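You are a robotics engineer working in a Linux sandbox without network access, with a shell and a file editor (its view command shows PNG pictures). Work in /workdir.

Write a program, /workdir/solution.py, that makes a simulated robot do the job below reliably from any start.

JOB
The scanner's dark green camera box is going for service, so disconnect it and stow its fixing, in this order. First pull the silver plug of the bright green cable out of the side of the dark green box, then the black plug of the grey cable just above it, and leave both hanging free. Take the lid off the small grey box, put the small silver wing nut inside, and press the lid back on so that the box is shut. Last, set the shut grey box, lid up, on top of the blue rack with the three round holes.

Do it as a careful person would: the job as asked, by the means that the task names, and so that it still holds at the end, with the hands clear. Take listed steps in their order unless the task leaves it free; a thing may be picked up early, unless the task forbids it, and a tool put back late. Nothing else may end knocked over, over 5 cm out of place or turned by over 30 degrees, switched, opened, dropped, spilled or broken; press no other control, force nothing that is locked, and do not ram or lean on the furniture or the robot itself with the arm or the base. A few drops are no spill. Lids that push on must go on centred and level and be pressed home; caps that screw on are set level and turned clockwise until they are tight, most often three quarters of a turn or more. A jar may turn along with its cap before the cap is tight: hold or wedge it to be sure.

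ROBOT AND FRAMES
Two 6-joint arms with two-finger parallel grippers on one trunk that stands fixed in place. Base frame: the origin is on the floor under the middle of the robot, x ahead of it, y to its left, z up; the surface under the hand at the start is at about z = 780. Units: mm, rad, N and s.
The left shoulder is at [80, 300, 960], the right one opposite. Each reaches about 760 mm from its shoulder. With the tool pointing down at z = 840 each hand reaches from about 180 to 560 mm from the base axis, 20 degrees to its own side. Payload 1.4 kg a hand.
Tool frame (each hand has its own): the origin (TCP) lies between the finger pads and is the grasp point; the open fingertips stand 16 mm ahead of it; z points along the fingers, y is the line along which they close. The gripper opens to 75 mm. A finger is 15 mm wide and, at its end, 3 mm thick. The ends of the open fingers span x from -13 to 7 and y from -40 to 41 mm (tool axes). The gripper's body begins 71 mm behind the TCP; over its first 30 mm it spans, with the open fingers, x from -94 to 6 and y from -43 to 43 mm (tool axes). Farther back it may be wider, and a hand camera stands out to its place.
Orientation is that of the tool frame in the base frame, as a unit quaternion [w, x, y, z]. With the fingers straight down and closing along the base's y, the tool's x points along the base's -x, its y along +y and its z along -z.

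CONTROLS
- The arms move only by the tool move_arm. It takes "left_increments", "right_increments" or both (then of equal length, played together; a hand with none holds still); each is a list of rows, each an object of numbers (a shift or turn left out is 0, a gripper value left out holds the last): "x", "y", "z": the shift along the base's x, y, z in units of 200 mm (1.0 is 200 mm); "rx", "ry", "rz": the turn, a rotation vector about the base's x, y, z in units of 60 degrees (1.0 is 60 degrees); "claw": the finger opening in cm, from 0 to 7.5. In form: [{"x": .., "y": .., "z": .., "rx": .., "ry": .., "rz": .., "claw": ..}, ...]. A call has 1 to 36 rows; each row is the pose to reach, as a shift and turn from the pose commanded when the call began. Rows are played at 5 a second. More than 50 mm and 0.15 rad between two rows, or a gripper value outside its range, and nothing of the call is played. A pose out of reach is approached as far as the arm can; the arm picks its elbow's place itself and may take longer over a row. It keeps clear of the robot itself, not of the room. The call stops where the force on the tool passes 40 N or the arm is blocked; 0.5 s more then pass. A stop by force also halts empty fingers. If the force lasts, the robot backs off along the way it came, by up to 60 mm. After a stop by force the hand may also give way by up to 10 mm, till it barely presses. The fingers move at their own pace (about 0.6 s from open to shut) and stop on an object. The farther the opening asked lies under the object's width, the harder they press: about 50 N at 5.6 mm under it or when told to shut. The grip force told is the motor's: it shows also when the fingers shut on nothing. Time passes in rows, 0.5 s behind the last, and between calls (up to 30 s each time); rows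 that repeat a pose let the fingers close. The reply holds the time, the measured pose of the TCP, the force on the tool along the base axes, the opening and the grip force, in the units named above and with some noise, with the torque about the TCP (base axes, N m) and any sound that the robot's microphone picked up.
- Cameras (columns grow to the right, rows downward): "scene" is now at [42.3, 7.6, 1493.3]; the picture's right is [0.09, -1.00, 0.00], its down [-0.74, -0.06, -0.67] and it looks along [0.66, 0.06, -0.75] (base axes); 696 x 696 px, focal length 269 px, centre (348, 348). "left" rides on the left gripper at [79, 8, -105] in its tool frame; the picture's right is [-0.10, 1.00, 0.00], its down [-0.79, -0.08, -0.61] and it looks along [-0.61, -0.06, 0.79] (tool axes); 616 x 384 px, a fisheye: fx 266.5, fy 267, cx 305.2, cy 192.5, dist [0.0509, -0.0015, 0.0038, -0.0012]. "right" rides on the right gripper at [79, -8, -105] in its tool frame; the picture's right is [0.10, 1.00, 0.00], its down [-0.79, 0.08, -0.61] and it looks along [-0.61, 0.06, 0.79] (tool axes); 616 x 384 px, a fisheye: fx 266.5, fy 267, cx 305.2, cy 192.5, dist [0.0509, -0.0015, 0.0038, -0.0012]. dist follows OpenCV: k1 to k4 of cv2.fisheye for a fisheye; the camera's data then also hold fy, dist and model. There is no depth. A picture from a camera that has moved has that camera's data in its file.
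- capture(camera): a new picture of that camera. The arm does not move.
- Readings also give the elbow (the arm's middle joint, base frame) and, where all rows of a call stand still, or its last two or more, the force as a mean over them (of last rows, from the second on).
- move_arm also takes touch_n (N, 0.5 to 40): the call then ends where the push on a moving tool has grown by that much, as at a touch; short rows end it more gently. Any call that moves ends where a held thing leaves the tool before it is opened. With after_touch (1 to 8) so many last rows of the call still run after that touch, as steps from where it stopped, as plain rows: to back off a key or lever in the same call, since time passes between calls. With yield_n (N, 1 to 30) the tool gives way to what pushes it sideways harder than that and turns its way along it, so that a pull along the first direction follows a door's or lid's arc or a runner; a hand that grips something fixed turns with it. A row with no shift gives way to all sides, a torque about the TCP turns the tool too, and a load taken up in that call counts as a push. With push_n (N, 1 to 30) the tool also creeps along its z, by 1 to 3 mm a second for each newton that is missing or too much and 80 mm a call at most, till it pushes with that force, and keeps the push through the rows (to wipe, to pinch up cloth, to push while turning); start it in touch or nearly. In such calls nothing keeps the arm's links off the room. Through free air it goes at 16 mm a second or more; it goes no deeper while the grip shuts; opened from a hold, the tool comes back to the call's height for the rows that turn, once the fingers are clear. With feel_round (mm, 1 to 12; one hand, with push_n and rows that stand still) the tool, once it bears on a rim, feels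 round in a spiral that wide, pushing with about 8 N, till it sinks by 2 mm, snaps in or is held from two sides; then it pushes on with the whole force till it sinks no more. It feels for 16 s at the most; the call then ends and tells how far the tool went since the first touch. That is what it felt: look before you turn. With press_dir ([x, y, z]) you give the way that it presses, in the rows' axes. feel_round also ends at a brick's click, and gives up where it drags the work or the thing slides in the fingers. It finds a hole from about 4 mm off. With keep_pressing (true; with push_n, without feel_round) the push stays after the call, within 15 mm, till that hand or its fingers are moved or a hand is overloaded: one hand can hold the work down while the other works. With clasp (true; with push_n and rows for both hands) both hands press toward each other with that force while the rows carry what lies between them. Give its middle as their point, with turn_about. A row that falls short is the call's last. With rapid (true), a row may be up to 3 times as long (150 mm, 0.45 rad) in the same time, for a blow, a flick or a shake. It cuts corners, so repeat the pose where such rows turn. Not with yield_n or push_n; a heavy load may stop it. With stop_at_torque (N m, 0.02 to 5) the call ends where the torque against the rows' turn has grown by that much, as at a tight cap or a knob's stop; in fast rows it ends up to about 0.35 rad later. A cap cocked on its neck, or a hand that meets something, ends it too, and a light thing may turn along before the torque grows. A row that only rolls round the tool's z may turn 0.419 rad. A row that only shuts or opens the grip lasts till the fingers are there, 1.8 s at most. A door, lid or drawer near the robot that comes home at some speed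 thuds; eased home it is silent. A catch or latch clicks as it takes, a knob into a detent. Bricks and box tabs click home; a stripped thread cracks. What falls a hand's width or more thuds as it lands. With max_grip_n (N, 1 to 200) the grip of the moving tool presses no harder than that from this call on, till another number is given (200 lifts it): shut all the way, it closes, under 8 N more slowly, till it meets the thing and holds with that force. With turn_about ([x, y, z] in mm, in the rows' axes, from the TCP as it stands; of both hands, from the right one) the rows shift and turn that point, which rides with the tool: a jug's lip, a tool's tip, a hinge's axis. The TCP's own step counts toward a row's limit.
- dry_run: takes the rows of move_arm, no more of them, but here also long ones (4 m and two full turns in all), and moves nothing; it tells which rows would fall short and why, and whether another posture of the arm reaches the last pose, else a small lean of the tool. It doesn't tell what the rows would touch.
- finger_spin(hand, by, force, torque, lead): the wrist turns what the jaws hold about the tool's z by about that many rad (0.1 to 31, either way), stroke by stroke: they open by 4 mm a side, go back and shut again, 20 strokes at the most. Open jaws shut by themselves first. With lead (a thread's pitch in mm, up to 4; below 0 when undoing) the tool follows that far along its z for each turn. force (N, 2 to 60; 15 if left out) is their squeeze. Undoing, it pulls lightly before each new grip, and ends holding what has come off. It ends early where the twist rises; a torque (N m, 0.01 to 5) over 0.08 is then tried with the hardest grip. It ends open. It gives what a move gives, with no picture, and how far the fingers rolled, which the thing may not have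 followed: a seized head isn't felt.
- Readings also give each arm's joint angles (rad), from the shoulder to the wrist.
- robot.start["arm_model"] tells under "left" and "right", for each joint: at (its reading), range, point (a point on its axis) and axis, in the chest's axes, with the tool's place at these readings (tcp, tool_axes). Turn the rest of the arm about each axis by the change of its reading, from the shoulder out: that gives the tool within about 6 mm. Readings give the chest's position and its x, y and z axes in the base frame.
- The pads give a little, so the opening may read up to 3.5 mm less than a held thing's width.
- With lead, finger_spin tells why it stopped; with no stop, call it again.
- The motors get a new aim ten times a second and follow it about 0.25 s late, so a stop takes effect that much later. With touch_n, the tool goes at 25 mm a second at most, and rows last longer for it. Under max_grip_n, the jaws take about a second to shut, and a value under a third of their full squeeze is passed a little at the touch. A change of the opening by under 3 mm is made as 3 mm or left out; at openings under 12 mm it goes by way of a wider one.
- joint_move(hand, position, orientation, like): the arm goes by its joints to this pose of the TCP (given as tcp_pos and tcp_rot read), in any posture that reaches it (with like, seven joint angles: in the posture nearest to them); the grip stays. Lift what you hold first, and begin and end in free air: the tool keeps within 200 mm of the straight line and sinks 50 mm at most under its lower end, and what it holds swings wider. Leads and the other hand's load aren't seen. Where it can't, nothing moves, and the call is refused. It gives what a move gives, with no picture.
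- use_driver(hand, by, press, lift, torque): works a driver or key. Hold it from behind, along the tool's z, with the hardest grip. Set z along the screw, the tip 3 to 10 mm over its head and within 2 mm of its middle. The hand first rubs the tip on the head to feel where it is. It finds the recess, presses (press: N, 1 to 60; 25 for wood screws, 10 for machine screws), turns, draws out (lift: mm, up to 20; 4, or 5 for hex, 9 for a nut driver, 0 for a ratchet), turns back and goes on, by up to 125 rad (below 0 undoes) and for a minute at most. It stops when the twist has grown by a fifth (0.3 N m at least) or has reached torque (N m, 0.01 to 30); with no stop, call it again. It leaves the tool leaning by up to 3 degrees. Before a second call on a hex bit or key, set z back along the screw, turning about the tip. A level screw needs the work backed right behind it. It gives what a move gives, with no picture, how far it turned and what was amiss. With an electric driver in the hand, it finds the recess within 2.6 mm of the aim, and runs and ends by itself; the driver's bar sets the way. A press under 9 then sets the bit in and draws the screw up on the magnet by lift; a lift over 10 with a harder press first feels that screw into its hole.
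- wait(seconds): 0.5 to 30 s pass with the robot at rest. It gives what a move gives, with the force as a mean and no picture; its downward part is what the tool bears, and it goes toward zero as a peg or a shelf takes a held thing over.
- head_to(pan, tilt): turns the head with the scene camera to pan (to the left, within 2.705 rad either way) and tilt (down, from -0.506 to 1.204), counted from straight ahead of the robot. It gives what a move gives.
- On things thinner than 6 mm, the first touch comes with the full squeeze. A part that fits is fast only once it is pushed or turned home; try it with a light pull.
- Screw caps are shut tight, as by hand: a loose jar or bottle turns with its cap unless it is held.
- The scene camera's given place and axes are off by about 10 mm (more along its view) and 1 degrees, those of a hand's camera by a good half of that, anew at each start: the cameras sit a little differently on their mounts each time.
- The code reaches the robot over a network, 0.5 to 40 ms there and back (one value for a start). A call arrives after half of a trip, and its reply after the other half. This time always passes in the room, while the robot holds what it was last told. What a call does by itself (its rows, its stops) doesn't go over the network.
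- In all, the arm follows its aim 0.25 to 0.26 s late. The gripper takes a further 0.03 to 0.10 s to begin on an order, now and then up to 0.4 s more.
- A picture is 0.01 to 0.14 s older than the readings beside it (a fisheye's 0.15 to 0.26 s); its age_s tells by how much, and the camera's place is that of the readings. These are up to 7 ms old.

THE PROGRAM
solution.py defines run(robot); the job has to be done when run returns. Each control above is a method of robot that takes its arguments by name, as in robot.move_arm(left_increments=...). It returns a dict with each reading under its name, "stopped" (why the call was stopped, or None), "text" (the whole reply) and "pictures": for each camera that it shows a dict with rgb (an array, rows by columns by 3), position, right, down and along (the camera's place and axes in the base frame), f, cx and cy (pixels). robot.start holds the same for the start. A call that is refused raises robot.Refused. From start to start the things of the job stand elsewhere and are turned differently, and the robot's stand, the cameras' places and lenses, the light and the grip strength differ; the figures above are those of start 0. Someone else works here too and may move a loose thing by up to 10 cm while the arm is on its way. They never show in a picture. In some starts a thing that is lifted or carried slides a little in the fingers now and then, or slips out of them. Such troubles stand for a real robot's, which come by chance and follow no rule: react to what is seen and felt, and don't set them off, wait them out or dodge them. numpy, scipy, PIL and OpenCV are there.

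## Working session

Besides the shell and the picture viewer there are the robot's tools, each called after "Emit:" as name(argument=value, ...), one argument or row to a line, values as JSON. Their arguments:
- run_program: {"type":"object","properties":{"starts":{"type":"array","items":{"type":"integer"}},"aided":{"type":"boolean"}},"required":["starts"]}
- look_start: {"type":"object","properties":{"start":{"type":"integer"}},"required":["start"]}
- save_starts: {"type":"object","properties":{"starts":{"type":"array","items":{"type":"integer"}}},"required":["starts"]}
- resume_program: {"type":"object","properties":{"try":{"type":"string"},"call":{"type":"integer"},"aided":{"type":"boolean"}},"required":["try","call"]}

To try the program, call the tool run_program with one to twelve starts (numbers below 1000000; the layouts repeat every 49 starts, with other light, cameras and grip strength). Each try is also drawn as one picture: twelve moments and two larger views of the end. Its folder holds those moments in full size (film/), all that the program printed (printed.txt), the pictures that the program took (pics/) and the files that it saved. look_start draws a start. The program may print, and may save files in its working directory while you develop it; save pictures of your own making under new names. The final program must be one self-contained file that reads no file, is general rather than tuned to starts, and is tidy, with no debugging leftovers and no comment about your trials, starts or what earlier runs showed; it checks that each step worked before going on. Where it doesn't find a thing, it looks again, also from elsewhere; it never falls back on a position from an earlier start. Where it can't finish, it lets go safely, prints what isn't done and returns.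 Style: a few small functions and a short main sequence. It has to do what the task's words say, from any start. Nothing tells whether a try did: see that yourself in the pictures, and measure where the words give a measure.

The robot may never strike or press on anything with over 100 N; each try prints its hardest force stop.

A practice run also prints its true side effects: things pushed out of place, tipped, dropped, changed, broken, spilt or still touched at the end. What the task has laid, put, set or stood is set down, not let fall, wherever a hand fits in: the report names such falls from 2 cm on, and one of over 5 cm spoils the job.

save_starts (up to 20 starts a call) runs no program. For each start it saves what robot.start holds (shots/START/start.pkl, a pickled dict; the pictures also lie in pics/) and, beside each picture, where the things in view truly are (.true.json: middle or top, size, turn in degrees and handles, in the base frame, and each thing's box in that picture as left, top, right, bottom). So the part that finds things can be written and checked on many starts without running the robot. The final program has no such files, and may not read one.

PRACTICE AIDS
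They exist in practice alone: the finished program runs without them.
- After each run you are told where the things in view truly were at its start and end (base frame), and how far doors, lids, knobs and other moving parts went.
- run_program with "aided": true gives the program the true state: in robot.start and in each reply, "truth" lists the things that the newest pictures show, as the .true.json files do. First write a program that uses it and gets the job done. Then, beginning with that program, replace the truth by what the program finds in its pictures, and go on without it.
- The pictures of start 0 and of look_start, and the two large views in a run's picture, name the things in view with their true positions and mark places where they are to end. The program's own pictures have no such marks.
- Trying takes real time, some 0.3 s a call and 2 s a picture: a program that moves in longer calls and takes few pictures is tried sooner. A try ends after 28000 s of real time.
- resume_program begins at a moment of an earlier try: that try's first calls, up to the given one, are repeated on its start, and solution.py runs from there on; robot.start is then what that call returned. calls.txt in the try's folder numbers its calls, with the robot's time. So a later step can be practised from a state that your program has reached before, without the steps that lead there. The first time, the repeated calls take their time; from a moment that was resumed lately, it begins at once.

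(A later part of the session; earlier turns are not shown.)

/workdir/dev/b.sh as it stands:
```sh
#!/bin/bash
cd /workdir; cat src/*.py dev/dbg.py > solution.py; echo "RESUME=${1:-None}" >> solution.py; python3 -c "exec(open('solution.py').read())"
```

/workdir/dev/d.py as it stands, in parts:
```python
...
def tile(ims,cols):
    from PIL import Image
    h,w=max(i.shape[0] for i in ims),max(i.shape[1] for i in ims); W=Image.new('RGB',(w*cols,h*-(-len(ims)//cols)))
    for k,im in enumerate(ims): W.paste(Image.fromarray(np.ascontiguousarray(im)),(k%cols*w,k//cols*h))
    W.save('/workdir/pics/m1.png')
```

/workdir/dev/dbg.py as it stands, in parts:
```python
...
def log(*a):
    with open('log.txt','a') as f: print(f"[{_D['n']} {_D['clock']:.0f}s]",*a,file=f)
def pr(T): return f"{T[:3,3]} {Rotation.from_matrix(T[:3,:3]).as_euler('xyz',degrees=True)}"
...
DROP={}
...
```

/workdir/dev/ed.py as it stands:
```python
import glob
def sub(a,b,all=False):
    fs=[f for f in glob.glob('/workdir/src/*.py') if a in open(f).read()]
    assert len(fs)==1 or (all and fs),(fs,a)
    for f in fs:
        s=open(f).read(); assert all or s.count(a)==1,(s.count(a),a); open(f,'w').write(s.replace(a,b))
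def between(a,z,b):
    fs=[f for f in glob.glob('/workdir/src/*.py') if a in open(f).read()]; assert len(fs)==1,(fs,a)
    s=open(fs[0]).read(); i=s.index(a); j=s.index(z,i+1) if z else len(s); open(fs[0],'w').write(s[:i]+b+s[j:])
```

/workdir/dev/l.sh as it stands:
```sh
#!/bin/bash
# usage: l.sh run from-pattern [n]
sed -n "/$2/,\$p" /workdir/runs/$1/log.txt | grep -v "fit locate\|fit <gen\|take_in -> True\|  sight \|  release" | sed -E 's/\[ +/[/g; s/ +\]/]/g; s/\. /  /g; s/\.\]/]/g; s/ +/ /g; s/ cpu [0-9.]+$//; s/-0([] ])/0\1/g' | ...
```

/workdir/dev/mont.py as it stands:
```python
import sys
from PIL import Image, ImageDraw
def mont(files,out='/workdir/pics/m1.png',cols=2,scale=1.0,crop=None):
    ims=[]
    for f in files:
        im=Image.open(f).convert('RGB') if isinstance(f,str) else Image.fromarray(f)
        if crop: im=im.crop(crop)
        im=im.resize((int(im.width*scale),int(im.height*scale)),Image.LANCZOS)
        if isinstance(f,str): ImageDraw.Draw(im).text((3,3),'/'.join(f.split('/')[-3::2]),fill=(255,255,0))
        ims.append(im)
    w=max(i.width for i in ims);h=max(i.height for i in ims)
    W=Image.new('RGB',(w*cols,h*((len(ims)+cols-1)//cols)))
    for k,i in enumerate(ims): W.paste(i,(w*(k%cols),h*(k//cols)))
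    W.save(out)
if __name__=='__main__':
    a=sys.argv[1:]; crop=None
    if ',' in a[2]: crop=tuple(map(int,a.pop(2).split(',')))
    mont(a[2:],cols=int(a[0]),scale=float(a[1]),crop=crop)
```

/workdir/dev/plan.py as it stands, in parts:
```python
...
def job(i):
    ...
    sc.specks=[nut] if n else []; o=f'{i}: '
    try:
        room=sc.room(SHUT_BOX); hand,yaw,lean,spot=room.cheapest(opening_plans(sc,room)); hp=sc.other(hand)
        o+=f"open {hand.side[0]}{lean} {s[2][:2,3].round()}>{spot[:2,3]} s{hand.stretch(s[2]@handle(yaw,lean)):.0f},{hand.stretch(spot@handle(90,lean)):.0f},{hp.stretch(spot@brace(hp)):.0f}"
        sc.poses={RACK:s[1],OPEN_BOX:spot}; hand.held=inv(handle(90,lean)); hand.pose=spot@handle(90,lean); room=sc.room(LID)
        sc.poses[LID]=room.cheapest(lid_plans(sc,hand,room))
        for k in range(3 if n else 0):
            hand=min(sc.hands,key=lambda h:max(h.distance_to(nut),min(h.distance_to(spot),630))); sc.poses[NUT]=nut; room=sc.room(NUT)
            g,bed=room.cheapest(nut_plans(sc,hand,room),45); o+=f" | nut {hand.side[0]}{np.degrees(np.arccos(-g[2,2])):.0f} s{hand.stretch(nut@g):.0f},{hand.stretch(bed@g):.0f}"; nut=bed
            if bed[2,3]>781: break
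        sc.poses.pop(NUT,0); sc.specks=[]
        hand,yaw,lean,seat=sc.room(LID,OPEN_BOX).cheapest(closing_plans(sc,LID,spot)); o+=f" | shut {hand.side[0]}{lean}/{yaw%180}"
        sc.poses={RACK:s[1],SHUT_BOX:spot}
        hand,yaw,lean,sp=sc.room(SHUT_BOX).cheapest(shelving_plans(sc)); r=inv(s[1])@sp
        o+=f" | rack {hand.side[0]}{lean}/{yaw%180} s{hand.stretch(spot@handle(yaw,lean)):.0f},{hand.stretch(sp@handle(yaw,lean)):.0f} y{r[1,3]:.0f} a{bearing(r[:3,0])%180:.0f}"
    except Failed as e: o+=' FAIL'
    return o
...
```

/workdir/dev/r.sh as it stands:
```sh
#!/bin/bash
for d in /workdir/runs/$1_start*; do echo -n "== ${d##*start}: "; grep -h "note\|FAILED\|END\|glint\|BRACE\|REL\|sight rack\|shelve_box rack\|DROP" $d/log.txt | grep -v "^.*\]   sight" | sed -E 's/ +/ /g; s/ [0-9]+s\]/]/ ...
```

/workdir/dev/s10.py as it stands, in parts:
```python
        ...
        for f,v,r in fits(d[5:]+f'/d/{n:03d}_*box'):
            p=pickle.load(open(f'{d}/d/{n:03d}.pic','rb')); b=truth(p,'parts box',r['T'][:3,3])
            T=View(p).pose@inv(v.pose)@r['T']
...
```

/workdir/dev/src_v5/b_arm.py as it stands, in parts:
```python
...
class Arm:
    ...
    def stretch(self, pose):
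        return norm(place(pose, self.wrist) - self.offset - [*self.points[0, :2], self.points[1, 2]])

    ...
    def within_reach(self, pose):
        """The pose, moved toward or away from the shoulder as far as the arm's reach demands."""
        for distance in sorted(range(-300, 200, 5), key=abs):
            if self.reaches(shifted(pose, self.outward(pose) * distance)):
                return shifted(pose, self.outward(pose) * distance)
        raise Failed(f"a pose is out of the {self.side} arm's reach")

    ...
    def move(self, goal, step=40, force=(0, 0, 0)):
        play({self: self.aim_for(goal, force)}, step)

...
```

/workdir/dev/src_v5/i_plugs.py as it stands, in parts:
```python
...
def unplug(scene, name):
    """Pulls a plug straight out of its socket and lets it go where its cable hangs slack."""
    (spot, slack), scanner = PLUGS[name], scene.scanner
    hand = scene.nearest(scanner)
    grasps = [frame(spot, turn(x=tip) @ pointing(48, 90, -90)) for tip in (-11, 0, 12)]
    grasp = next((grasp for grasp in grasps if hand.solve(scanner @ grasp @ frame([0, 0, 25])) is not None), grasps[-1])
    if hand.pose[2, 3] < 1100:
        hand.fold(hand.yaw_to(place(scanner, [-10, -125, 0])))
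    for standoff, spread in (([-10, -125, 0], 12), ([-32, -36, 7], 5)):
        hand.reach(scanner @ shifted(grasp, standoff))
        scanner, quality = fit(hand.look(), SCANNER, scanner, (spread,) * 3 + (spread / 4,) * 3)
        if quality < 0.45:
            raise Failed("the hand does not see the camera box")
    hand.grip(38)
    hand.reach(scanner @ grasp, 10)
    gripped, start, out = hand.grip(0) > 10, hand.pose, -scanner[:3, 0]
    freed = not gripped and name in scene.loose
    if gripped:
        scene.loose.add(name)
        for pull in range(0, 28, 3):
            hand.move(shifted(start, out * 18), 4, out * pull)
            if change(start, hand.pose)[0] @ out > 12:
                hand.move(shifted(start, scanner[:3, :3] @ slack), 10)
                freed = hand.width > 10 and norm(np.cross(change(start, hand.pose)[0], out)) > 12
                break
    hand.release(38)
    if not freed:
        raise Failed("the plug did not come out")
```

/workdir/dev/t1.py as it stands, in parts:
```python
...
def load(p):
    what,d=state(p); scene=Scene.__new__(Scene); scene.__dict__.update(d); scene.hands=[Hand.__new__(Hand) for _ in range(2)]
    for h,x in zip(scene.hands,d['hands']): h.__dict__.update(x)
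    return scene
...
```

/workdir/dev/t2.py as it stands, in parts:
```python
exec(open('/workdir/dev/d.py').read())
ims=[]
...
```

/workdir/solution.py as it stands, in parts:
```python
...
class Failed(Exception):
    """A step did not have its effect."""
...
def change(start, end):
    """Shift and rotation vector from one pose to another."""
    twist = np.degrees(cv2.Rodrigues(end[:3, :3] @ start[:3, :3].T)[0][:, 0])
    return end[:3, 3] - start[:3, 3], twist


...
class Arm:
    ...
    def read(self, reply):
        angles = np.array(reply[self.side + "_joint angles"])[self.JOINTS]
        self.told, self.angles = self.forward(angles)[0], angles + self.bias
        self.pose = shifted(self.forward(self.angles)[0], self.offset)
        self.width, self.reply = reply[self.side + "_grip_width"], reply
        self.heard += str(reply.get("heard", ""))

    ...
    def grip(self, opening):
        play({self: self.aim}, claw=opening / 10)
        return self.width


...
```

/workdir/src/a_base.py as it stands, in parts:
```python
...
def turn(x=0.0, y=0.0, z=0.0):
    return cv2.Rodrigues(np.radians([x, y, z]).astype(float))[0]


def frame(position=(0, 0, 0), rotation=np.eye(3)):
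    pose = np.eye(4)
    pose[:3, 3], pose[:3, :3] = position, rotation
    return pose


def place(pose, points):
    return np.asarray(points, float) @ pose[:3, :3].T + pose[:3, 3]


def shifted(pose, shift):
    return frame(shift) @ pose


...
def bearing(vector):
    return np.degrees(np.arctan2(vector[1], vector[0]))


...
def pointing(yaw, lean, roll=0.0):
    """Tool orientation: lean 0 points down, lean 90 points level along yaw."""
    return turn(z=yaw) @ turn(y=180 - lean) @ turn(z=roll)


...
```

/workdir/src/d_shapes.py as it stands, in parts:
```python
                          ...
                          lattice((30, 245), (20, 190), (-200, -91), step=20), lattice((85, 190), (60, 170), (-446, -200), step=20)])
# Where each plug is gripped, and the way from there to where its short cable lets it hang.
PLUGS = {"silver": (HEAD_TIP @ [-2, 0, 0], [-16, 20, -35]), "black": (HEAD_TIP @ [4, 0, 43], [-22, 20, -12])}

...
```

```bash
cd /workdir; python3 - <<'E'
import sys; sys.path.insert(0,'dev')
from ed import *
between('    grasps = [frame(spot','    if hand.pose[2, 3] < 1100','''    grasps = [frame(spot, turn(x=tip) @ pointing(yaw, 90, -90)) for tip in (-11, 0, 12) for yaw in (48, 60)]
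    grasp = min(grasps, key=lambda pose: max(515, hand.stretch(scanner @ pose), hand.stretch(scanner @ shifted(pose, slack))))
''')
sub('hand.move(shifted(start, scanner[:3, :3] @ slack), 10)','hand.move(hand.within_reach(shifted(start, scanner[:3, :3] @ slack)), 10)')
sub('[-22, 20, -12]','[-17, 40, -25]')
sub('# Where each plug is gripped, and the way from there to where its short cable lets it hang.','# Where each plug is gripped, and the way from there to where its short cable lets it hang clear of the sockets.')
E
sed -i 's/nut_plans(sc,hand,room),45)/nut_plans(sc,hand,room),25)/' dev/plan.py; time OMP_NUM_THREADS=1 OPENBLAS_NUM_THREADS=1 python3 dev/plan.py | sed -E 's/open (...) [^|]*/\1 /; s/ s[0-9,]+//g' | tr '\n' ';'
```

```text
0: r20 | nut r25 | shut r20/90 | rack r48/90 y-0 a140;1: r20 | nut r25 | shut r20/90 | rack r40/90 y0 a20;2: r20 | nut r15 | shut r20/90 | rack r56/90 y12 a50;3: r20 | nut l33 | nut r15 | shut r20/90 | rack r56/90 y0 a10;4: l20 | nut l15 | shut l20/90 | rack r40/0 y-0 a50;5: r40 | shut r30/90 | rack r64/90 y24 a160;6: l20 | nut l15 | shut l20/90 | rack l48/90 y-0 a170;7: r20 | nut l33 | shut r30/90 | rack r48/90 y0 a40;8: r20 | nut r33 | shut r20/90 | rack r48/90 y0 a150;9: r20 | nut r15 | shut r20/90 | rack r56/90 y12 a10;10: r20 | nut r15 | shut r20/90 | rack r40/90 y0 a40;11: l30 | nut l15 | shut l20/90 | rack l64/90 y12 a130;12: r20 | nut r15 | shut r20/90 | rack r64/90 y0 a160;13 not seen;14: r30 | nut l15 | shut r40/90 | rack r30/90 y-0 a90;15: l30 | nut l25 | shut l30/90 | rack l64/90 y24 a120;16: r20 | nut r15 | shut r20/90 | rack r48/90 y0 a30;17: r20 | nut r25 | shut r30/90 | rack r30/90 y-0 a100;18: r20 | nut r15 | shut r30/90 | rack r48/90 y0 a140;19: l30 | nut l25 | shut l20/90 | rack r48/0 y0 a50;20: r30 | nut r25 | shut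 r40/90 | rack r30/90 y0 a90;21: r20 | nut r25 | shut r20/90 | rack r40/90 y0 a20;22: r20 | nut r33 | shut r20/90 | rack r40/90 y-0 a140;23: r30 | nut r15 | shut r20/90 | rack r64/0 y0 a90;24: r30 | nut l40 | shut r20/90 | rack r40/90 y0 a150;25: r20 | nut r25 | shut r20/90 | rack r56/90 y12 a10;26: r30 | nut l33 | shut r20/90 | rack r56/90 y12 a0;27: r20 | nut r15 | shut r20/90 | rack r30/90 y-0 a140;28: r30 | nut l33 | shut r20/90 | rack r48/90 y0 a30;29: l20 | nut l15 | shut l20/90 | rack l48/90 y12 a40;30: l30 | nut l25 | shut l30/90 | rack r56/0 y0 a120;31: l30 | nut l25 | shut l20/90 | rack r40/0 y-0 a50;32: r20 | nut r25 | shut r20/90 | rack r40/90 y-0 a40;33: l30 | nut l15 | shut l30/90 | rack r56/0 y12 a40;34: r20 | nut l33 | shut r20/90 | rack r20/90 y0 a80;
real	1m46.399s
user	3m5.135s
sys	0m0.364s
```

```bash
cd /workdir; for f in $(grep -l "held thing left" runs/0[3-5]*/log.txt); do grep "FAILED.*held thing left" $f | sed -E "s/ FAILED.*in row ([0-9]+).*one'\)/ row \1/; s/'//g; s/, _mv, move, play//; s/^/$(echo $f | cut -d/ -f2) /"; done | cut -c1-120; grep -h "slipped" runs/0[3-5]*/log.txt | wc -l; ls -d runs/0[45]* | wc -l
```

```text
039_start5 [253 386s] row 5 [shelve_box, set_down, travel, move, play]
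044_start16 [117 164s] row 4 [open_box, lift, reach, move, play]
044_start16 [143 199s] row 4 [open_box, lift, reach, move, play]
048_start9 [1035 1188s] row 7 [shelve_box, travel, move, play]
053_start9 [63 91s] row 4 [open_box, stands_open, reach]
056_start29 [60 82s] row 4 [open_box, stands_open, reach]
0
68
```

```bash
cd /workdir; python3 - <<'E'
s=open('dev/dbg.py').read()
s=s[:s.index('DROP={}')]+'''DROP={}; DROPS={}
_move=Arm.move
def _mv(self,goal,*a,**k):
    n=getattr(self.load,'name',None); key=next(((n,f.name) for f in traceback.extract_stack() if (n,f.name) in DROP),None) if DROP else None
    if key and norm(change(self.pose,goal)[0][:2])>60:
        _move(self,self.between(self.pose,goal,DROP.pop(key)),*a,**k); log('DROP',pr(self.pose)); self.grip(75); self.grip(0); raise Failed('dropped')
    _move(self,goal,*a,**k)
Arm.move=_mv
_r1=run
def run(robot):
    if DROPS: DROP.update(DROPS.get(round([t for t in robot.start['truth'] if 'component rack' in t['name']][0]['centre'][1]),{}))
    _r1(robot)
'''
open('dev/dbg.py','w').write(s)
E
dev/b.sh; cat >> solution.py <<'E'
DROPS={-156:{('wing nut','stow_nut'):.3,('box','shelve_box'):.4}, -261:{('wing nut','stow_nut'):1,('lid','shut_box'):.6}, -63:{('lid','open_box'):.05,('box','shelve_box'):.8},
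 -206:{('lid','open_box'):.6,('wing nut','stow_nut'):.7}, -302:{('lid','shut_box'):.92,('box','shelve_box'):1}}
E
```

```text
(no output)
```

Emit:
run_program(
  starts=[16,13,30,2,32,33,34],
  aided=true,
)

```text
start 16: the program ran to its end; ended at 651 s after 462 calls; force stops 0; side effects: none; picture: runs/059_start16/film.png
truly, at the start (base frame, mm): data plug middle [650.0, 276.0, 1226.0], turned -120.0 degrees; trigger plug middle [659.0, 281.0, 1268.0], turned -120.0 degrees; parts box middle [460.0, -136.0, 802.0], turned -90.0 degrees; wing nut middle [518.0, -110.0, 790.0], turned 90.0 degrees; blue component rack middle [717.0, -244.0, 830.0], turned 74.0 degrees; parts box lid middle [460.0, 314.0, 835.0], turned -90.0 degrees; parts box middle [460.0, 314.0, 802.0], turned -90.0 degrees; parts box lid middle [460.0, -136.0, 835.0], turned -90.0 degrees; black scanner lead middle [762.0, 497.0, 937.0]; black link cable middle [707.0, 439.0, 1161.0]; green data cable middle [654.0, 341.0, 1241.0]; camera box data socket middle [679.0, 259.0, 1226.0], slid to -0.0 (shut 0.0, open 0.0)
truly, at the end (base frame, mm): data plug middle [653.0, 295.0, 1178.0], turned -128.0 degrees; trigger plug middle [655.0, 299.0, 1232.0], turned -126.0 degrees; parts box middle [706.0, -304.0, 848.0], turned 174.0 degrees; blue component rack middle [717.0, -244.0, 830.0], turned 74.0 degrees
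truly, parts that move: camera box data socket slides from 0 (shut) to 0 (open) mm: -0 at the start, -0 to -0 on the way, 0 at the end; camera box trigger socket slides from 0 (shut) to 0 (open) mm: 0 at the start, 0 to 0 on the way, 0 at the end; spray can button slides from 0 (shut) to 4 (open) mm: -0 at the start, -0 to -0 on the way, -0 at the end; calibrate key slides from 0 (shut) to 3 (open) mm: -0 at the start, -0 to -0 on the way, -0 at the end; bench scale tare button slides from 0 (shut) to 2 (open) mm: -0 at the start, -0 to -0 on the way, -0 at the end
Could not put the wing nut in the box: a move ended early: stopped in row 5 (right hand): the held thing left the tool; the commanded pose is now the measured one
Could not press the lid on: the lid did not go home
The job is done.

start 13: the program ran to its end; ended at 359 s after 255 calls; force stops 0; side effects: none; picture: runs/059_start13/film.png
truly, at the start (base frame, mm): data plug middle [655.0, -335.0, 1226.0], turned -165.0 degrees; trigger plug middle [665.0, -338.0, 1268.0], turned -165.0 degrees; parts box middle [366.0, -436.0, 802.0], turned -135.0 degrees; wing nut middle [477.0, -320.0, 790.0], turned -57.0 degrees; blue component rack middle [511.0, -663.0, 830.0], turned 47.0 degrees; parts box lid middle [366.0, -436.0, 835.0], turned -135.0 degrees; parts box lid middle [684.0, -118.0, 835.0], turned -135.0 degrees; parts box middle [684.0, -118.0, 802.0], turned -135.0 degrees; camera box data socket middle [663.0, -368.0, 1226.0], slid to -0.0 (shut 0.0, open 0.0)
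truly, at the end (base frame, mm): data plug middle [670.0, -323.0, 1178.0], turned -174.0 degrees; trigger plug middle [671.0, -325.0, 1234.0], turned -172.0 degrees; parts box middle [556.0, -620.0, 848.0], turned -112.0 degrees; wing nut middle [555.0, -623.0, 840.0], turned -43.0 degrees; blue component rack middle [511.0, -663.0, 830.0], turned 47.0 degrees
truly, parts that move: camera box data socket slides from 0 (shut) to 0 (open) mm: -0 at the start, -0 to -0 on the way, 0 at the end; camera box trigger socket slides from 0 (shut) to 0 (open) mm: 0 at the start, 0 to 0 on the way, 0 at the end; spray can button slides from 0 (shut) to 4 (open) mm: -0 at the start, -0 to -0 on the way, -0 at the end; turning ring rack turns from 0 (shut) to 180 (open) degrees: -0 at the start, -0 to -0 on the way, -0 at the end
The job is done.

start 30: the program ran to its end; ended at 529 s after 358 calls; force stops 0; side effects: none; picture: runs/059_start30/film.png
truly, at the start (base frame, mm): data plug middle [650.0, 226.0, 1226.0], turned -120.0 degrees; trigger plug middle [659.0, 231.0, 1268.0], turned -120.0 degrees; parts box middle [460.0, 72.0, 802.0], turned -90.0 degrees; wing nut middle [409.0, 160.0, 790.0], turned 158.0 degrees; blue component rack middle [716.0, -156.0, 830.0], turned -119.0 degrees; parts box lid middle [460.0, 522.0, 835.0], turned -90.0 degrees; parts box lid middle [460.0, 72.0, 835.0], turned -90.0 degrees; parts box middle [460.0, 522.0, 802.0], turned -90.0 degrees; black scanner lead middle [762.0, 447.0, 937.0]; spray can button middle [655.0, 615.0, 927.0], slid to -0.0 (shut 0.0, open 4.0); matting spray can middle [655.0, 615.0, 848.0], turned -90.0 degrees; black link cable middle [707.0, 389.0, 1161.0]; green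 data cable middle [654.0, 291.0, 1241.0]
truly, at the end (base frame, mm): data plug middle [653.0, 245.0, 1178.0], turned -128.0 degrees; trigger plug middle [655.0, 250.0, 1232.0], turned -126.0 degrees; parts box middle [695.0, -210.0, 848.0], turned -179.0 degrees; blue component rack middle [716.0, -156.0, 830.0], turned -119.0 degrees; parts box lid middle [460.0, 522.0, 835.0], turned -90.0 degrees; parts box middle [460.0, 522.0, 802.0], turned -90.0 degrees
truly, parts that move: spray can button slides from 0 (shut) to 4 (open) mm: -0 at the start, -0 to -0 on the way, -0 at the end; camera box data socket slides from 0 (shut) to 0 (open) mm: -0 at the start, -0 to -0 on the way, 0 at the end; camera box trigger socket slides from 0 (shut) to 0 (open) mm: 0 at the start, 0 to 0 on the way, 0 at the end
Could not put the wing nut in the box: dropped
Could not set the box on the rack: dropped
The job is done.

start 2: the program ran to its end; ended at 454 s after 314 calls; force stops 0; side effects: none; picture: runs/059_start2/film.png
truly, at the start (base frame, mm): data plug middle [650.0, 226.0, 1226.0], turned -120.0 degrees; trigger plug middle [659.0, 231.0, 1268.0], turned -120.0 degrees; parts box middle [460.0, -205.0, 802.0], turned -90.0 degrees; wing nut middle [472.0, -71.0, 790.0], turned 54.0 degrees; blue component rack middle [780.0, -261.0, 830.0], turned -153.0 degrees; parts box lid middle [460.0, 245.0, 835.0], turned -90.0 degrees; parts box middle [460.0, 245.0, 802.0], turned -90.0 degrees; parts box lid middle [460.0, -205.0, 835.0], turned -90.0 degrees; black scanner lead middle [762.0, 447.0, 937.0]; spray can button middle [655.0, 615.0, 927.0], slid to -0.0 (shut 0.0, open 4.0); matting spray can middle [655.0, 615.0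, 848.0], turned -90.0 degrees; black link cable middle [707.0, 389.0, 1161.0]; green data cable middle [654.0, 291.0, 1241.0]
truly, at the end (base frame, mm): data plug middle [652.0, 245.0, 1178.0], turned -129.0 degrees; trigger plug middle [656.0, 250.0, 1233.0], turned -124.0 degrees; parts box middle [726.0, -286.0, 848.0], turned -115.0 degrees; wing nut middle [726.0, -285.0, 840.0], turned 0.0 degrees; blue component rack middle [780.0, -261.0, 830.0], turned -153.0 degrees; gauge block middle [420.0, 770.0, 794.0], turned -85.0 degrees
truly, parts that move: spray can button slides from 0 (shut) to 4 (open) mm: -0 at the start, -0 to -0 on the way, -0 at the end; camera box data socket slides from 0 (shut) to 0 (open) mm: -0 at the start, -0 to -0 on the way, 0 at the end; camera box trigger socket slides from 0 (shut) to 0 (open) mm: 0 at the start, 0 to 0 on the way, 0 at the end
Could not put the wing nut in the box: dropped
Could not press the lid on: dropped
The job is done.

start 32: the program ran to its end; ended at 470 s after 297 calls; force stops 0; side effects: none; picture: runs/059_start32/film.png
truly, at the start (base frame, mm): data plug middle [650.0, 226.0, 1226.0], turned -120.0 degrees; trigger plug middle [659.0, 231.0, 1268.0], turned -120.0 degrees; parts box middle [403.0, -50.0, 802.0], turned -90.0 degrees; wing nut middle [481.0, 75.0, 790.0], turned -72.0 degrees; blue component rack middle [648.0, -63.0, 830.0], turned -103.0 degrees; parts box lid middle [403.0, 400.0, 835.0], turned -90.0 degrees; parts box middle [403.0, 400.0, 802.0], turned -90.0 degrees; parts box lid middle [403.0, -50.0, 835.0], turned -90.0 degrees; black scanner lead middle [762.0, 447.0, 937.0]; matting spray can middle [655.0, 615.0, 848.0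], turned -90.0 degrees; spray can button middle [655.0, 615.0, 927.0], slid to -0.0 (shut 0.0, open 4.0); black link cable middle [707.0, 389.0, 1161.0]; green data cable middle [654.0, 291.0, 1241.0]
truly, at the end (base frame, mm): data plug middle [653.0, 245.0, 1178.0], turned -128.0 degrees; trigger plug middle [655.0, 250.0, 1232.0], turned -126.0 degrees; parts box middle [583.0, -107.0, 848.0], turned -59.0 degrees; wing nut middle [589.0, -113.0, 840.0], turned -76.0 degrees; blue component rack middle [648.0, -63.0, 830.0], turned -103.0 degrees; parts box lid middle [403.0, 400.0, 835.0], turned -90.0 degrees; parts box middle [403.0, 400.0, 802.0], turned -90.0 degrees; gauge block middle [420.0, 770.0, 794.0], turned -85.0 degrees
truly, parts that move: spray can button slides from 0 (shut) to 4 (open) mm: -0 at the start, -0 to -0 on the way, -0 at the end; camera box data socket slides from 0 (shut) to 0 (open) mm: -0 at the start, -0 to -0 on the way, 0 at the end; camera box trigger socket slides from 0 (shut) to 0 (open) mm: 0 at the start, 0 to 0 on the way, 0 at the end
Could not take the lid off the box: dropped
Could not set the box on the rack: dropped
The job is done.

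start 33: the program ran to its end; ended at 570 s after 264 calls; force stops 0; side effects: none; picture: runs/059_start33/film.png
truly, at the start (base frame, mm): data plug middle [700.0, 226.0, 1226.0], turned -120.0 degrees; trigger plug middle [709.0, 231.0, 1268.0], turned -120.0 degrees; parts box middle [510.0, 22.0, 802.0], turned -90.0 degrees; wing nut middle [426.0, 230.0, 790.0], turned 151.0 degrees; blue component rack middle [776.0, -206.0, 830.0], turned 171.0 degrees; parts box lid middle [510.0, 472.0, 835.0], turned -90.0 degrees; parts box middle [510.0, 472.0, 802.0], turned -90.0 degrees; parts box lid middle [510.0, 22.0, 835.0], turned -90.0 degrees; black scanner lead middle [812.0, 447.0, 937.0]; spray can button middle [705.0, 615.0, 927.0], slid to -0.0 (shut 0.0, open 4.0); matting spray can middle [705.0, 615.0, 848.0], turned -90.0 degrees
truly, at the end (base frame, mm): data plug middle [702.0, 245.0, 1177.0], turned -129.0 degrees; trigger plug middle [707.0, 252.0, 1228.0], turned -126.0 degrees; parts box middle [491.0, 70.0, 802.0], turned -140.0 degrees; wing nut middle [510.0, 182.0, 789.0], turned -80.0 degrees; blue component rack middle [776.0, -206.0, 830.0], turned 171.0 degrees
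truly, parts that move: spray can button slides from 0 (shut) to 4 (open) mm: -0 at the start, -0 to -0 on the way, -0 at the end; camera box data socket slides from 0 (shut) to 0 (open) mm: -0 at the start, -0 to -0 on the way, 0 at the end; camera box trigger socket slides from 0 (shut) to 0 (open) mm: 0 at the start, 0 to 0 on the way, 0 at the end
Could not take the lid off the box: dropped
Could not put the wing nut in the box: the wing nut is not where it was seen
Could not put the wing nut in the box: dropped
Could not put the wing nut in the box: the wing nut is not to be seen
Could not put the wing nut in the box: the wing nut is not to be seen
Could not put the wing nut in the box: the wing nut is not to be seen
Not done: put the wing nut in the box; press the lid on; set the box on the rack

start 34: the program ran to its end; ended at 374 s after 268 calls; force stops 0; side effects: none; picture: runs/059_start34/film.png
truly, at the start (base frame, mm): data plug middle [600.0, 226.0, 1226.0], turned -120.0 degrees; trigger plug middle [609.0, 231.0, 1268.0], turned -120.0 degrees; parts box middle [410.0, -80.0, 802.0], turned -90.0 degrees; wing nut middle [479.0, 134.0, 790.0], turned 164.0 degrees; blue component rack middle [565.0, -302.0, 830.0], turned 23.0 degrees; parts box lid middle [410.0, 370.0, 835.0], turned -90.0 degrees; parts box middle [410.0, 370.0, 802.0], turned -90.0 degrees; parts box lid middle [410.0, -80.0, 835.0], turned -90.0 degrees; black scanner lead middle [712.0, 447.0, 937.0]; spray can button middle [605.0, 615.0, 927.0], slid to -0.0 (shut 0.0, open 4.0); matting spray can middle [605.0, 615.0, 848.0], turned -90.0 degrees; black link cable middle [657.0, 389.0, 1161.0]; green data cable middle [604.0, 291.0, 1241.0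]; camera box data socket middle [629.0, 209.0, 1226.0], slid to -0.0 (shut 0.0, open 0.0); grey trigger cable middle [604.0, 282.0, 1270.0]
truly, at the end (base frame, mm): data plug middle [603.0, 245.0, 1178.0], turned -128.0 degrees; trigger plug middle [605.0, 250.0, 1232.0], turned -127.0 degrees; parts box middle [508.0, -324.0, 848.0], turned -78.0 degrees; wing nut middle [513.0, -326.0, 840.0], turned 103.0 degrees; blue component rack middle [565.0, -302.0, 830.0], turned 23.0 degrees; gauge block middle [370.0, 770.0, 794.0], turned -85.0 degrees; parts box lid middle [410.0, 370.0, 835.0], turned -90.0 degrees; gauge block middle [370.0, 835.0, 791.0], turned -89.0 degrees; gauge block tray middle [370.0, 835.0, 784.0], turned -90.0 degrees; parts box middle [410.0, 370.0, 802.0], turned -90.0 degrees
truly, parts that move: spray can button slides from 0 (shut) to 4 (open) mm: -0 at the start, -0 to -0 on the way, -0 at the end; camera box data socket slides from 0 (shut) to 0 (open) mm: -0 at the start, -0 to -0 on the way, 0 at the end; camera box trigger socket slides from 0 (shut) to 0 (open) mm: 0 at the start, 0 to 0 on the way, 0 at the end
Could not press the lid on: dropped
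Could not set the box on the rack: dropped
The job is done.
```

```bash
cd /workdir; dev/r.sh 059
```

```text
== 13: pop pop pop B6 g0.12  g0.72  [0 1 0] snap rack 0.68 [ 6 -5 0] [255] END cpu 54 
== 16: pop pop pop B5 g0.05  [145] note  5 (right hand): the held thing left the tool None [] [145] F ' 5 (right hand): the held thing left the tool' g0.18  g0.07  g0.47  [ 1 -1 1] [ 0 0 0] [ 2 -1 1] [ 0 0 1] [326] F 'the lid did not go home' [0 -1 0] [0 1 1] snap rack 0.71 [12 8 -4] [462] END cpu 87 
== 2: pop pop pop B8 g0.10  [141] DROP [ 447 -227 868] [ 179 14 -143] [143] F 'dropped' g0.59  [183] DROP [ 469 -128 875] [ 179 29 -130 ] [185] F 'dropped' [ 0 0 1] [0 1 0] snap rack 0.65 [ 3 -3 2] [314] END cpu 89 
== 30: pop pop pop B4 g0.12  [133] DROP [448 138 868] [179 24 149] [135] F 'dropped' g0.25  g0.12  g0.71  [ 1 0 1] snap rack 0.68 [ -7 -13 7] [294] DROP [597 -42 916] [ 178 52 -158] [296] F 'dropped' rack 0.70 [ -6 -12 5] [358] END cpu 116 
== 32: pop pop pop B1 [94] DROP [423 -91 879] [ 179 19 -136] [96] F 'dropped' g0.12  g0.61  [0 0 1] snap rack 0.61 [3 5 0] [283] DROP [ 577 -109 927] [ 179 39 -150] [285] F 'dropped' [297] END cpu 126 
== 33: pop pop pop B4 [92] DROP [540 177 885] [179 30 139] [94] F 'dropped' g0.19  [126] F 'the wing nut is not where it was seen' g0.19  [163] DROP [456 112 870] [180 15 135] [165] F 'dropped' g0.19  [203] F 'the wing nut is not to be seen' g0.22  [233] F 'the wing nut is not to be seen' g0.18  [263] F 'the wing nut is not to be seen' [264] END cpu 250 
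== 34: pop pop pop B4 g0.13  g0.72  [173] DROP [ 427 -120 879 ] [ 179 19 -139] [175] F 'dropped' [0 0 1] snap rack 0.74 [ 2 1 -4] [254] DROP [ 512 -321 929] [ 179 19 -167] [256] F 'dropped' [268] END cpu 55 
```

```bash
cd /workdir; dev/l.sh 059_start33 "DROP" 32; ls runs/059_start33/d/*.pic | tr '\n' ' ' | sed 's/runs.059_start33.d.//g'; cat > dev/pp.py <<'E'
exec(open('/workdir/dev/d.py').read())
ims=[]
for a in sys.argv[3:]:
    n,*c=a.split(':'); p=pickle.load(open(f'/workdir/runs/{sys.argv[1]}/d/{int(n):03d}.pic','rb')); im=np.uint8(255*(np.array(p['rgb'])/255)**.65)
    if c: l,t,r,b=map(int,c[0].split(',')); im=cv2.resize(im[t:b,l:r],None,fx=384/(b-t),fy=384/(b-t),interpolation=cv2.INTER_CUBIC)
    im=np.ascontiguousarray(im); cv2.putText(im,n,(3,12),0,.45,(255,255,0),1); ims.append(im)
tile(ims,int(sys.argv[2]))
E
```

```text
[92 140s] DROP [540.3 177.2 885.2] [179.1 30.3 139.2]
[94 143s] FAILED Failed('dropped') ['open_box', 'set_down', 'travel', '_mv']
[94 143s] STEP let go
[102 155s] STEP take the lid off the box
[105 157s] STEP put the wing nut in the box
[115 170s] TRUE lid [551, 178, 790] -134.0 0
[115 170s] fit sight openbox q=0.90 [13.5 -8 3.4] [0.4 -1.6 -0.6] at [492 67 828] -141
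[115 170s] glint [478.9 75.3 825] [0 0 -140.3] -> 0.19 
[121 176s] nut s=0.53 [-5 1 0] at [414 237 780] 148
[121 176s] find_nut 40 -> [413.8 237 780] [0 0 148] 
[121 176s] cheapest 25 -> ([3.1 0 18.6] [180 15 0], [478.9 75.3 782] [0 0 129.7]) 
[126 180s] TRUE nut [410, 179, 790] 149.0 0
[126 180s] nut s=0.01 [5 7 0] at [419 244 780] 148
[126 180s] find_nut 20 -> 
[126 180s] FAILED Failed('the wing nut is not where it was seen') ['stow_nut', '<genexpr>', 'carry_nut']
[126 180s] STEP let go
[132 189s] STEP put the wing nut in the box
[142 200s] fit sight openbox q=0.92 [12 -9.5 2.9] [0.4 -1.3 -1] at [491 66 828] -141
[142 200s] glint [478.9 75.3 825] [0 0 -140.2] -> 0.19 
[147 204s] nut s=0.66 [-5 -4 0] at [399 185 780] 148
[147 204s] find_nut 40 -> [399.3 184.7 780] [0 0 148] 
[147 204s] cheapest 25 -> ([3.1 0 18.6] [180 15 0], [478.9 75.3 782] [0 0 129.8]) 
[153 210s] nut s=0.59 [1 -1 0] at [400 184 780] 148
[153 210s] find_nut 20 -> [400.3 183.7 780] [0 0 148] 
[160 217s] close_on left wing nut [1.8 0 18.8] [180 15 0] (1, 42) -> | now [397.5 184.4 795.8] [-179.9 15.1 148] w 11.6 
[163 221s] DROP [456.8 112.3 870.7] [180 15.3 135.3]
[165 223s] FAILED Failed('dropped') ['stow_nut', '<genexpr>', 'carry_nut', 'set_down', 'travel', '_mv']
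[165 223s] STEP let go
[173 235s] STEP put the wing nut in the box
[176 237s] TRUE box [491, 70, 802] -140.0 0 | nut [510, 182, 789] -80.0 114
[183 263s] TRUE lid [552, 178, 790] -134.0 0
[183 263s] fit sight openbox q=0.93 [12.6 -9.2 2.9] [0.3 -1.2 -0.6] at [492 66 828] 39
005.pic 008.pic 023.pic 026.pic 043.pic 051.pic 055.pic 062.pic 075.pic 090.pic 105.pic 108.pic 115.pic 121.pic 126.pic 135.pic 142.pic 147.pic 153.pic 176.pic 183.pic 188.pic 191.pic 195.pic 201.pic 206.pic 213.pic 218.pic 221.pic 225.pic 231.pic 236.pic 243.pic 248.pic 251.pic 255.pic 261.pic 264.pic 
```

```bash
cd /workdir; rm -f pics/m1.png; python3 dev/pp.py 059_start33 2 176:250,340,410,440 183 195 201
```

```text
(no output)
```

View /workdir/pics/m1.png

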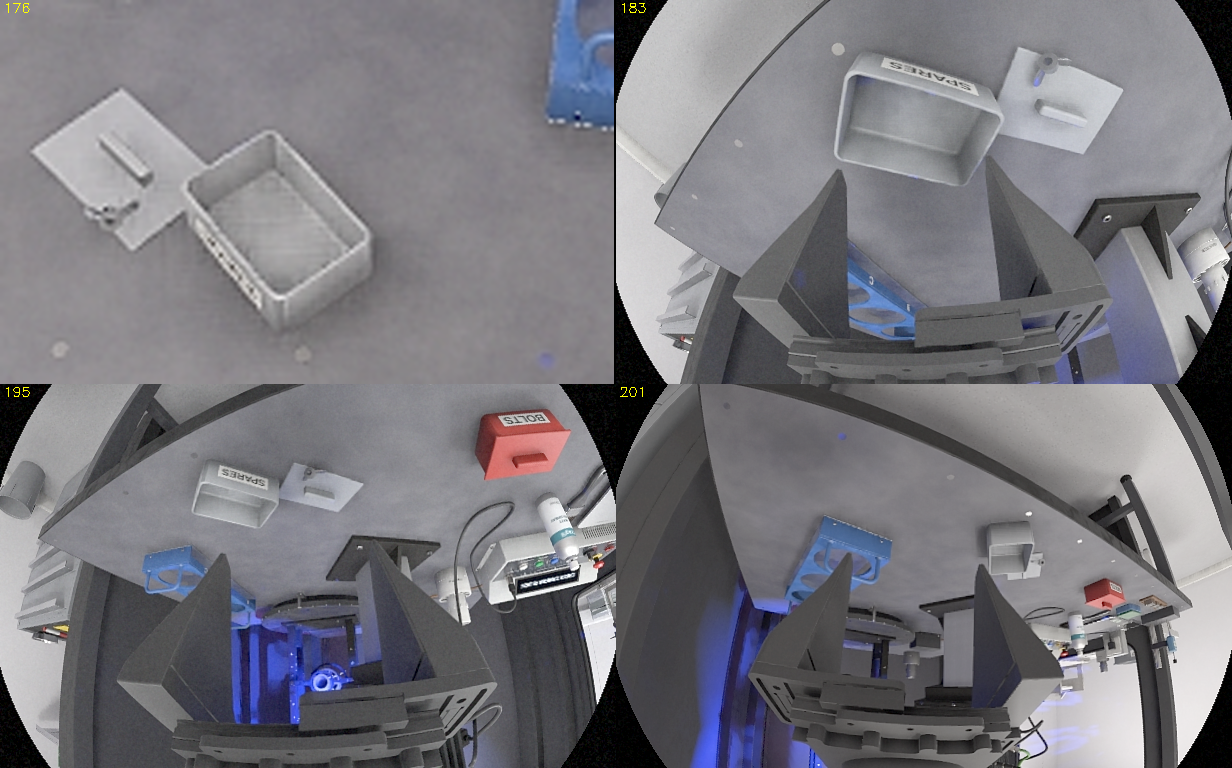

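```bash
cd /workdir; dev/l.sh 059_start16 "STEP press" 64 | grep -v "stands_open .* -> True" | cut -c1-135
```

```text
[220 321s] STEP press the lid on
[225 329s] cheapest -> (left, 90, 30, [465.4 57.3 825] [0 0 -138.7]) 
[233 342s] fit sight lid q=0.85 [-11.2 0.1 1.3] [0.9 0.1 0] at [480 577 781] -57
[236 344s] fit sight lid q=0.95 [-1.3 1.6 0.7] [0.5 0 0.4] at [490 578 781] -56
[239 348s] close_on left lid [5.9 -0.5 20.2] [150.4 0 -90.1] (44, 54) -> | now [489.5 575.5 800.7] [-179.8 30.6 -146.5] w 49.0 
[247 360s] TRUE lid [459, 62, 869] -137.0 2
[247 360s] fit look_past_lid lid q=0.79 [-0.1 2.1 0.3] [-0.1 0.4 0.6] at [464 60 859] -138
[247 360s] fit stands_open openbox q=0.91 [5.1 0.4 -0.8] [0 0 0.2] at [471 58 824] -138
[255 369s] REL [1 -1 1]
[267 386s] TRUE box [464, 61, 802] -137.0 0 | nut [470, 61, 794] 44.0 0 | lid [466, 60, 869] -138.0 2
[267 386s] fit look_past_lid lid q=0.76 [-0.2 0 0.1] [0 -0.4 0.2] at [471 58 860] -138
[267 386s] fit stands_open openbox q=0.93 [-1.1 0.4 0.4] [0 0 0.3] at [469 58 825] -138
[275 395s] REL [0 0 0]
[287 412s] TRUE lid [465, 60, 869] -138.0 2
[287 412s] fit look_past_lid lid q=0.77 [-0.9 -0.1 0.2] [0.4 -0.9 -0.1] at [469 58 860] -138
[287 412s] fit stands_open openbox q=0.92 [-1.1 -0.8 -0.4] [0 0 0] at [468 57 825] -138
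[295 420s] REL [2 -1 1]
[307 438s] TRUE box [463, 61, 802] -138.0 0 | nut [469, 61, 794] 43.0 0 | lid [465, 58, 868] -138.0 0
[307 438s] fit look_past_lid lid q=0.75 [1.1 -0.1 -0.2] [-1.2 0.5 0] at [471 55 860] -138
[307 438s] fit stands_open openbox q=0.94 [0.6 -0.8 1.1] [0 0 -0.5] at [469 57 826] -139
[314 445s] REL [0 0 1]
[326 462s] TRUE box [462, 60, 802] -137.0 0 | nut [468, 60, 794] 44.0 0 | lid [463, 57, 868] -138.0 1
[326 462s] fit look_past_lid lid q=0.78 [0.1 -0.1 -0.1] [-0.2 -0.1 0] at [470 57 859] -138
[326 462s] fit stands_open openbox q=0.95 [-1.1 1.7 -0.5] [0 0 0.6] at [468 58 824] -138
[326 462s] FAILED Failed('the lid did not go home') ['shut_box']
[326 462s] STEP let go
[332 475s] set_down left [491.1 576.5 780] [0 0 -56.6] -> | now [490.9 575.5 800.8] [179.7 29.4 -147.4] w 49.0 
[339 484s] STEP press the lid on
[343 487s] cheapest -> (left, 90, 30, [460.8 56.4 825] [0 0 -138.6]) 
[351 500s] TRUE lid [484, 578, 790] -56.0 0
[351 500s] fit sight lid q=0.92 [-10.7 -6.1 -3.9] [-0.5 2.6 1.8] at [485 572 776] -56
[354 502s] fit sight lid q=0.93 [0.2 -0.4 0.7] [-0.2 -0.2 0] at [496 578 781] -58
[357 506s] close_on left lid [6.7 1 20.4] [150 -0.1 -90.3] (44, 54) -> | now [492.2 575.8 800.8] [-179.9 30.2 -147.6] w 49.0 
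[364 518s] TRUE lid [456, 58, 868] -137.0 1
[364 518s] fit look_past_lid lid q=0.76 [-2.1 1.7 0] [-0.6 -0.1 0.6] at [460 58 859] -138
[364 518s] fit stands_open openbox q=0.92 [4.5 1.7 -0.3] [0 0 0.3] at [465 58 825] -138
[370 524s] REL [0 -1 0]
[382 542s] TRUE box [460, 60, 802] -137.0 0 | nut [465, 60, 794] 44.0 0 | lid [459, 58, 868] -138.0 1
[382 542s] fit look_past_lid lid q=0.81 [-1.2 -0.3 0.2] [0.8 -1.1 -0.2] at [463 59 859] -138
[382 542s] fit stands_open openbox q=0.96 [-1.2 1.6 0] [0 0 0.1] at [464 60 825] -138
[385 545s] REL [0 1 1]
[390 551s] note None snap []
[396 558s] TRUE box [460, 60, 834] -137.0 1 | nut [465, 61, 825] 44.0 1 | lid [460, 60, 867] -137.0 1
[396 558s] fit look_past_lid lid q=0.89 [1.4 -0.7 -0.6] [0 1.4 -0.7] at [465 59 858] -139
[396 558s] fit stands_open openbox q=0.50 [17.3 -7 -1.5] [0 0 0.4] at [481 53 824] -138
[396 558s] stands_open left -> False | now [464 61 879.6] [-179 29.3 131.6] w 49.0 
[402 565s] set_down left [464.1 59.7 825] [0 0 -138.2] -> | now [464.2 60 848.1] [179.5 31.2 131.6] w 49.0 
[406 569s] STEP set the box on the rack
[411 576s] TRUE box [464, 59, 802] -136.0 0 | nut [470, 60, 794] 45.0 0
[411 576s] cheapest -> (right, 180, 48, [686.3 -309.2 871] [0 0 172.6])
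[418 593s] TRUE lid [464, 59, 835] -136.0 0
[418 593s] fit sight rack q=0.71 [12.5 8.1 -4.6] [1.2 2 -0.4] at [717 -243 821] 72
[423 600s] fit sight box q=0.84 [-15.1 3.4 1.9] [0.4 -0.6 0.1] at [450 59 827] -137
[428 604s] fit sight box q=0.75 [0.3 -0.1 1.1] [0.4 -0.1 -0.6] at [465 55 826] -138
[432 610s] close_on right box [11.1 -0.3 18.1] [-179.5 48.2 0.3] (3, 14) -> | now [461 50.8 844.6] [179.9 48.2 -137.2] w 9.0 
[443 624s] TRUE box [698, -302, 869] 175.0 1 | lid [699, -303, 902] 174.0 1
[452 633s] set_down right [686.3 -309.2 871] [0 0 172.6] -> | now [683.9 -307.1 894.8] [179.5 49.6 172.6] w 9.0 
```

```bash
cd /workdir; cat > dev/pb.py <<'E'
exec(open('/workdir/dev/d.py').read())
import re
for d in sorted(glob.glob('/workdir/runs/'+sys.argv[1])):
    L=open(d+'/log.txt').read().split('\n'); o=[]
    M={int(l.split()[0]):l for l in open(d+'/moves.txt')}
    for i,l in enumerate(L):
        if ' REL ' not in l: continue
        n=next(int(x[1:].split()[0]) for x in L[i::-1] if 'fit stands_open' in x); nxt=next(j for j in range(i,len(L)) if 'fit stands_open' in L[j] or 'FAILED' in L[j])
        k=int(l[1:].split()[0]); sn=[int(x[1:].split()[0])-k for x in L[i:nxt] if 'snap' in x]
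        T=pickle.load(open(f'{d}/d/{n:03d}.pic','rb'))['truth'] or []; F=[pickle.load(open(f,'rb')) for f in sorted(glob.glob(f'{d}/d/{n:03d}_*.pkl'))]
        lid,box=F[0]['T'],F[1]['T']; b,t=[min([t for t in T if t['name']==m],key=lambda t:norm(t['centre']-box[:3,3]),default=None) for m in('parts box','parts box lid')]
        if not b or not t: continue
        R=turn(z=bearing(box[:3,0])); est=place(inv(box)@lid,[0,0,10]); tru=R.T@(np.array(t['centre'])-b['centre'])
        rel=R.T@np.array([float(x) for x in re.findall(r'-?\d+',l.split('REL')[1])])
        P=[R.T@np.array(list(map(float,M[j].split('|')[1].split()))) for j in range(k,k+9) if j in M and (j==k or 'press_lid press_lid' in M[j])]
        dr=P[min(4,len(P)-1)]-P[0]
        o.append(f"{'OK%d'%sn[0] if sn else 'no'} b{tru[0]-est[0]:.1f},{tru[1]-est[1]:.1f} r{rel[0]:.0f},{rel[1]:.0f} d{dr[0]:.0f},{dr[1]:.0f},{dr[2]:.0f}".replace('-0,','0,').replace('-0 ','0 '))
    if o: print(d[14:].replace('_start','/'),' | '.join(o))
E
python3 dev/pb.py '05[3469]_*'
```

```text
053/1 no b0.7,1.0 r0,1 d0,0,-2 | no b1.0,0.6 r1,2 d1,-2,-3 | OK4 b0.8,0.7 r1,0 d0,-1,-3
053/15 OK4 b1.2,0.5 r0,0 d3,0,-4
053/17 OK3 b-0.6,1.1 r-1,1 d0,-1,-3
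053/19 OK4 b1.3,-0.2 r0,1 d1,-2,-3
053/20 OK4 b1.0,1.6 r-1,2 d0,-2,-6
053/5 OK4 b-0.0,1.3 r1,-1 d-2,-2,-5
053/8 OK4 b-0.4,-1.0 r-1,1 d-2,-3,-5
053/9 OK4 b0.3,-0.7 r1,0 d-1,-1,-4
054/0 OK4 b-0.0,-0.6 r-1,1 d0,-2,-5
054/11 OK4 b0.8,-0.2 r0,0 d-2,-2,-2
054/15 no b1.2,2.0 r-1,1 d0,-2,-4 | OK5 b1.1,2.2 r0,2 d0,-3,-4
054/17 OK5 b-0.4,-0.8 r1,-1 d-3,-3,-4
054/18 OK5 b-0.6,-0.1 r-1,0 d0,-2,-4
054/20 OK4 b0.8,1.6 r-1,3 d1,-3,-6
054/21 OK5 b-2.0,-0.9 r0,0 d-1,-2,-4
054/22 no b-2.3,0.0 r-1,1 d-1,-2,-4 | OK5 b0.9,0.5 r0,0 d0,1,-2
054/23 no b-0.3,1.3 r0,1 d1,-1,-2 | no b-0.1,2.1 r0,0 d2,-1,-4 | OK4 b-2.0,-0.8 r-1,0 d-1,-2,-4
054/24 OK4 b0.7,-1.3 r0,0 d0,-1,-4
054/25 OK5 b-1.1,-0.5 r-1,1 d-1,-2,-5
054/26 OK5 b1.1,1.1 r1,1 d-1,-1,-4
056/13 OK4 b0.4,-0.9 r1,-1 d0,-1,-5
056/2 OK4 b0.3,-1.6 r-1,-1 d-1,-1,-6
056/28 OK4 b-0.1,-0.6 r-1,-1 d0,-1,-4
056/29 OK5 b0.2,-0.1 r0,-1 d-1,0,-3
056/30 OK4 b-0.7,2.0 r1,-1 d0,-1,-5
056/32 OK4 b-0.6,-0.2 r-1,1 d-1,-1,-5
056/33 OK5 b-0.2,2.1 r-2,3 d2,-1,-5
056/34 OK5 b-0.7,0.1 r1,-1 d-3,-1,-3
056/5 OK4 b-0.2,0.3 r1,0 d0,-2,-6
059/13 OK5 b-0.6,-0.7 r-1,1 d0,0,-3
059/16 no b1.5,0.2 r0,1 d2,-3,-5 | no b0.8,0.9 r0,0 d2,-3,-4 | no b0.8,1.6 r-1,2 d1,-2,-3 | no b0.9,1.4 r0,0 d2,-1,-5 | no b1.6,1.1 r1,1 d1,-1,-4 | OK5 b0.5,0.7 r-1,-1 d-1,1,-3
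059/2 no b-0.1,1.3 r0,0 d3,0,-5 | OK4 b0.1,0.1 r1,-1 d-1,2,-4
059/30 OK5 b0.3,0.2 r-1,1 d1,-3,-3
059/32 OK5 b-1.6,-0.8 r0,0 d-2,-1,-6
059/34 OK4 b-1.2,-0.8 r0,0 d-1,0,-4
```

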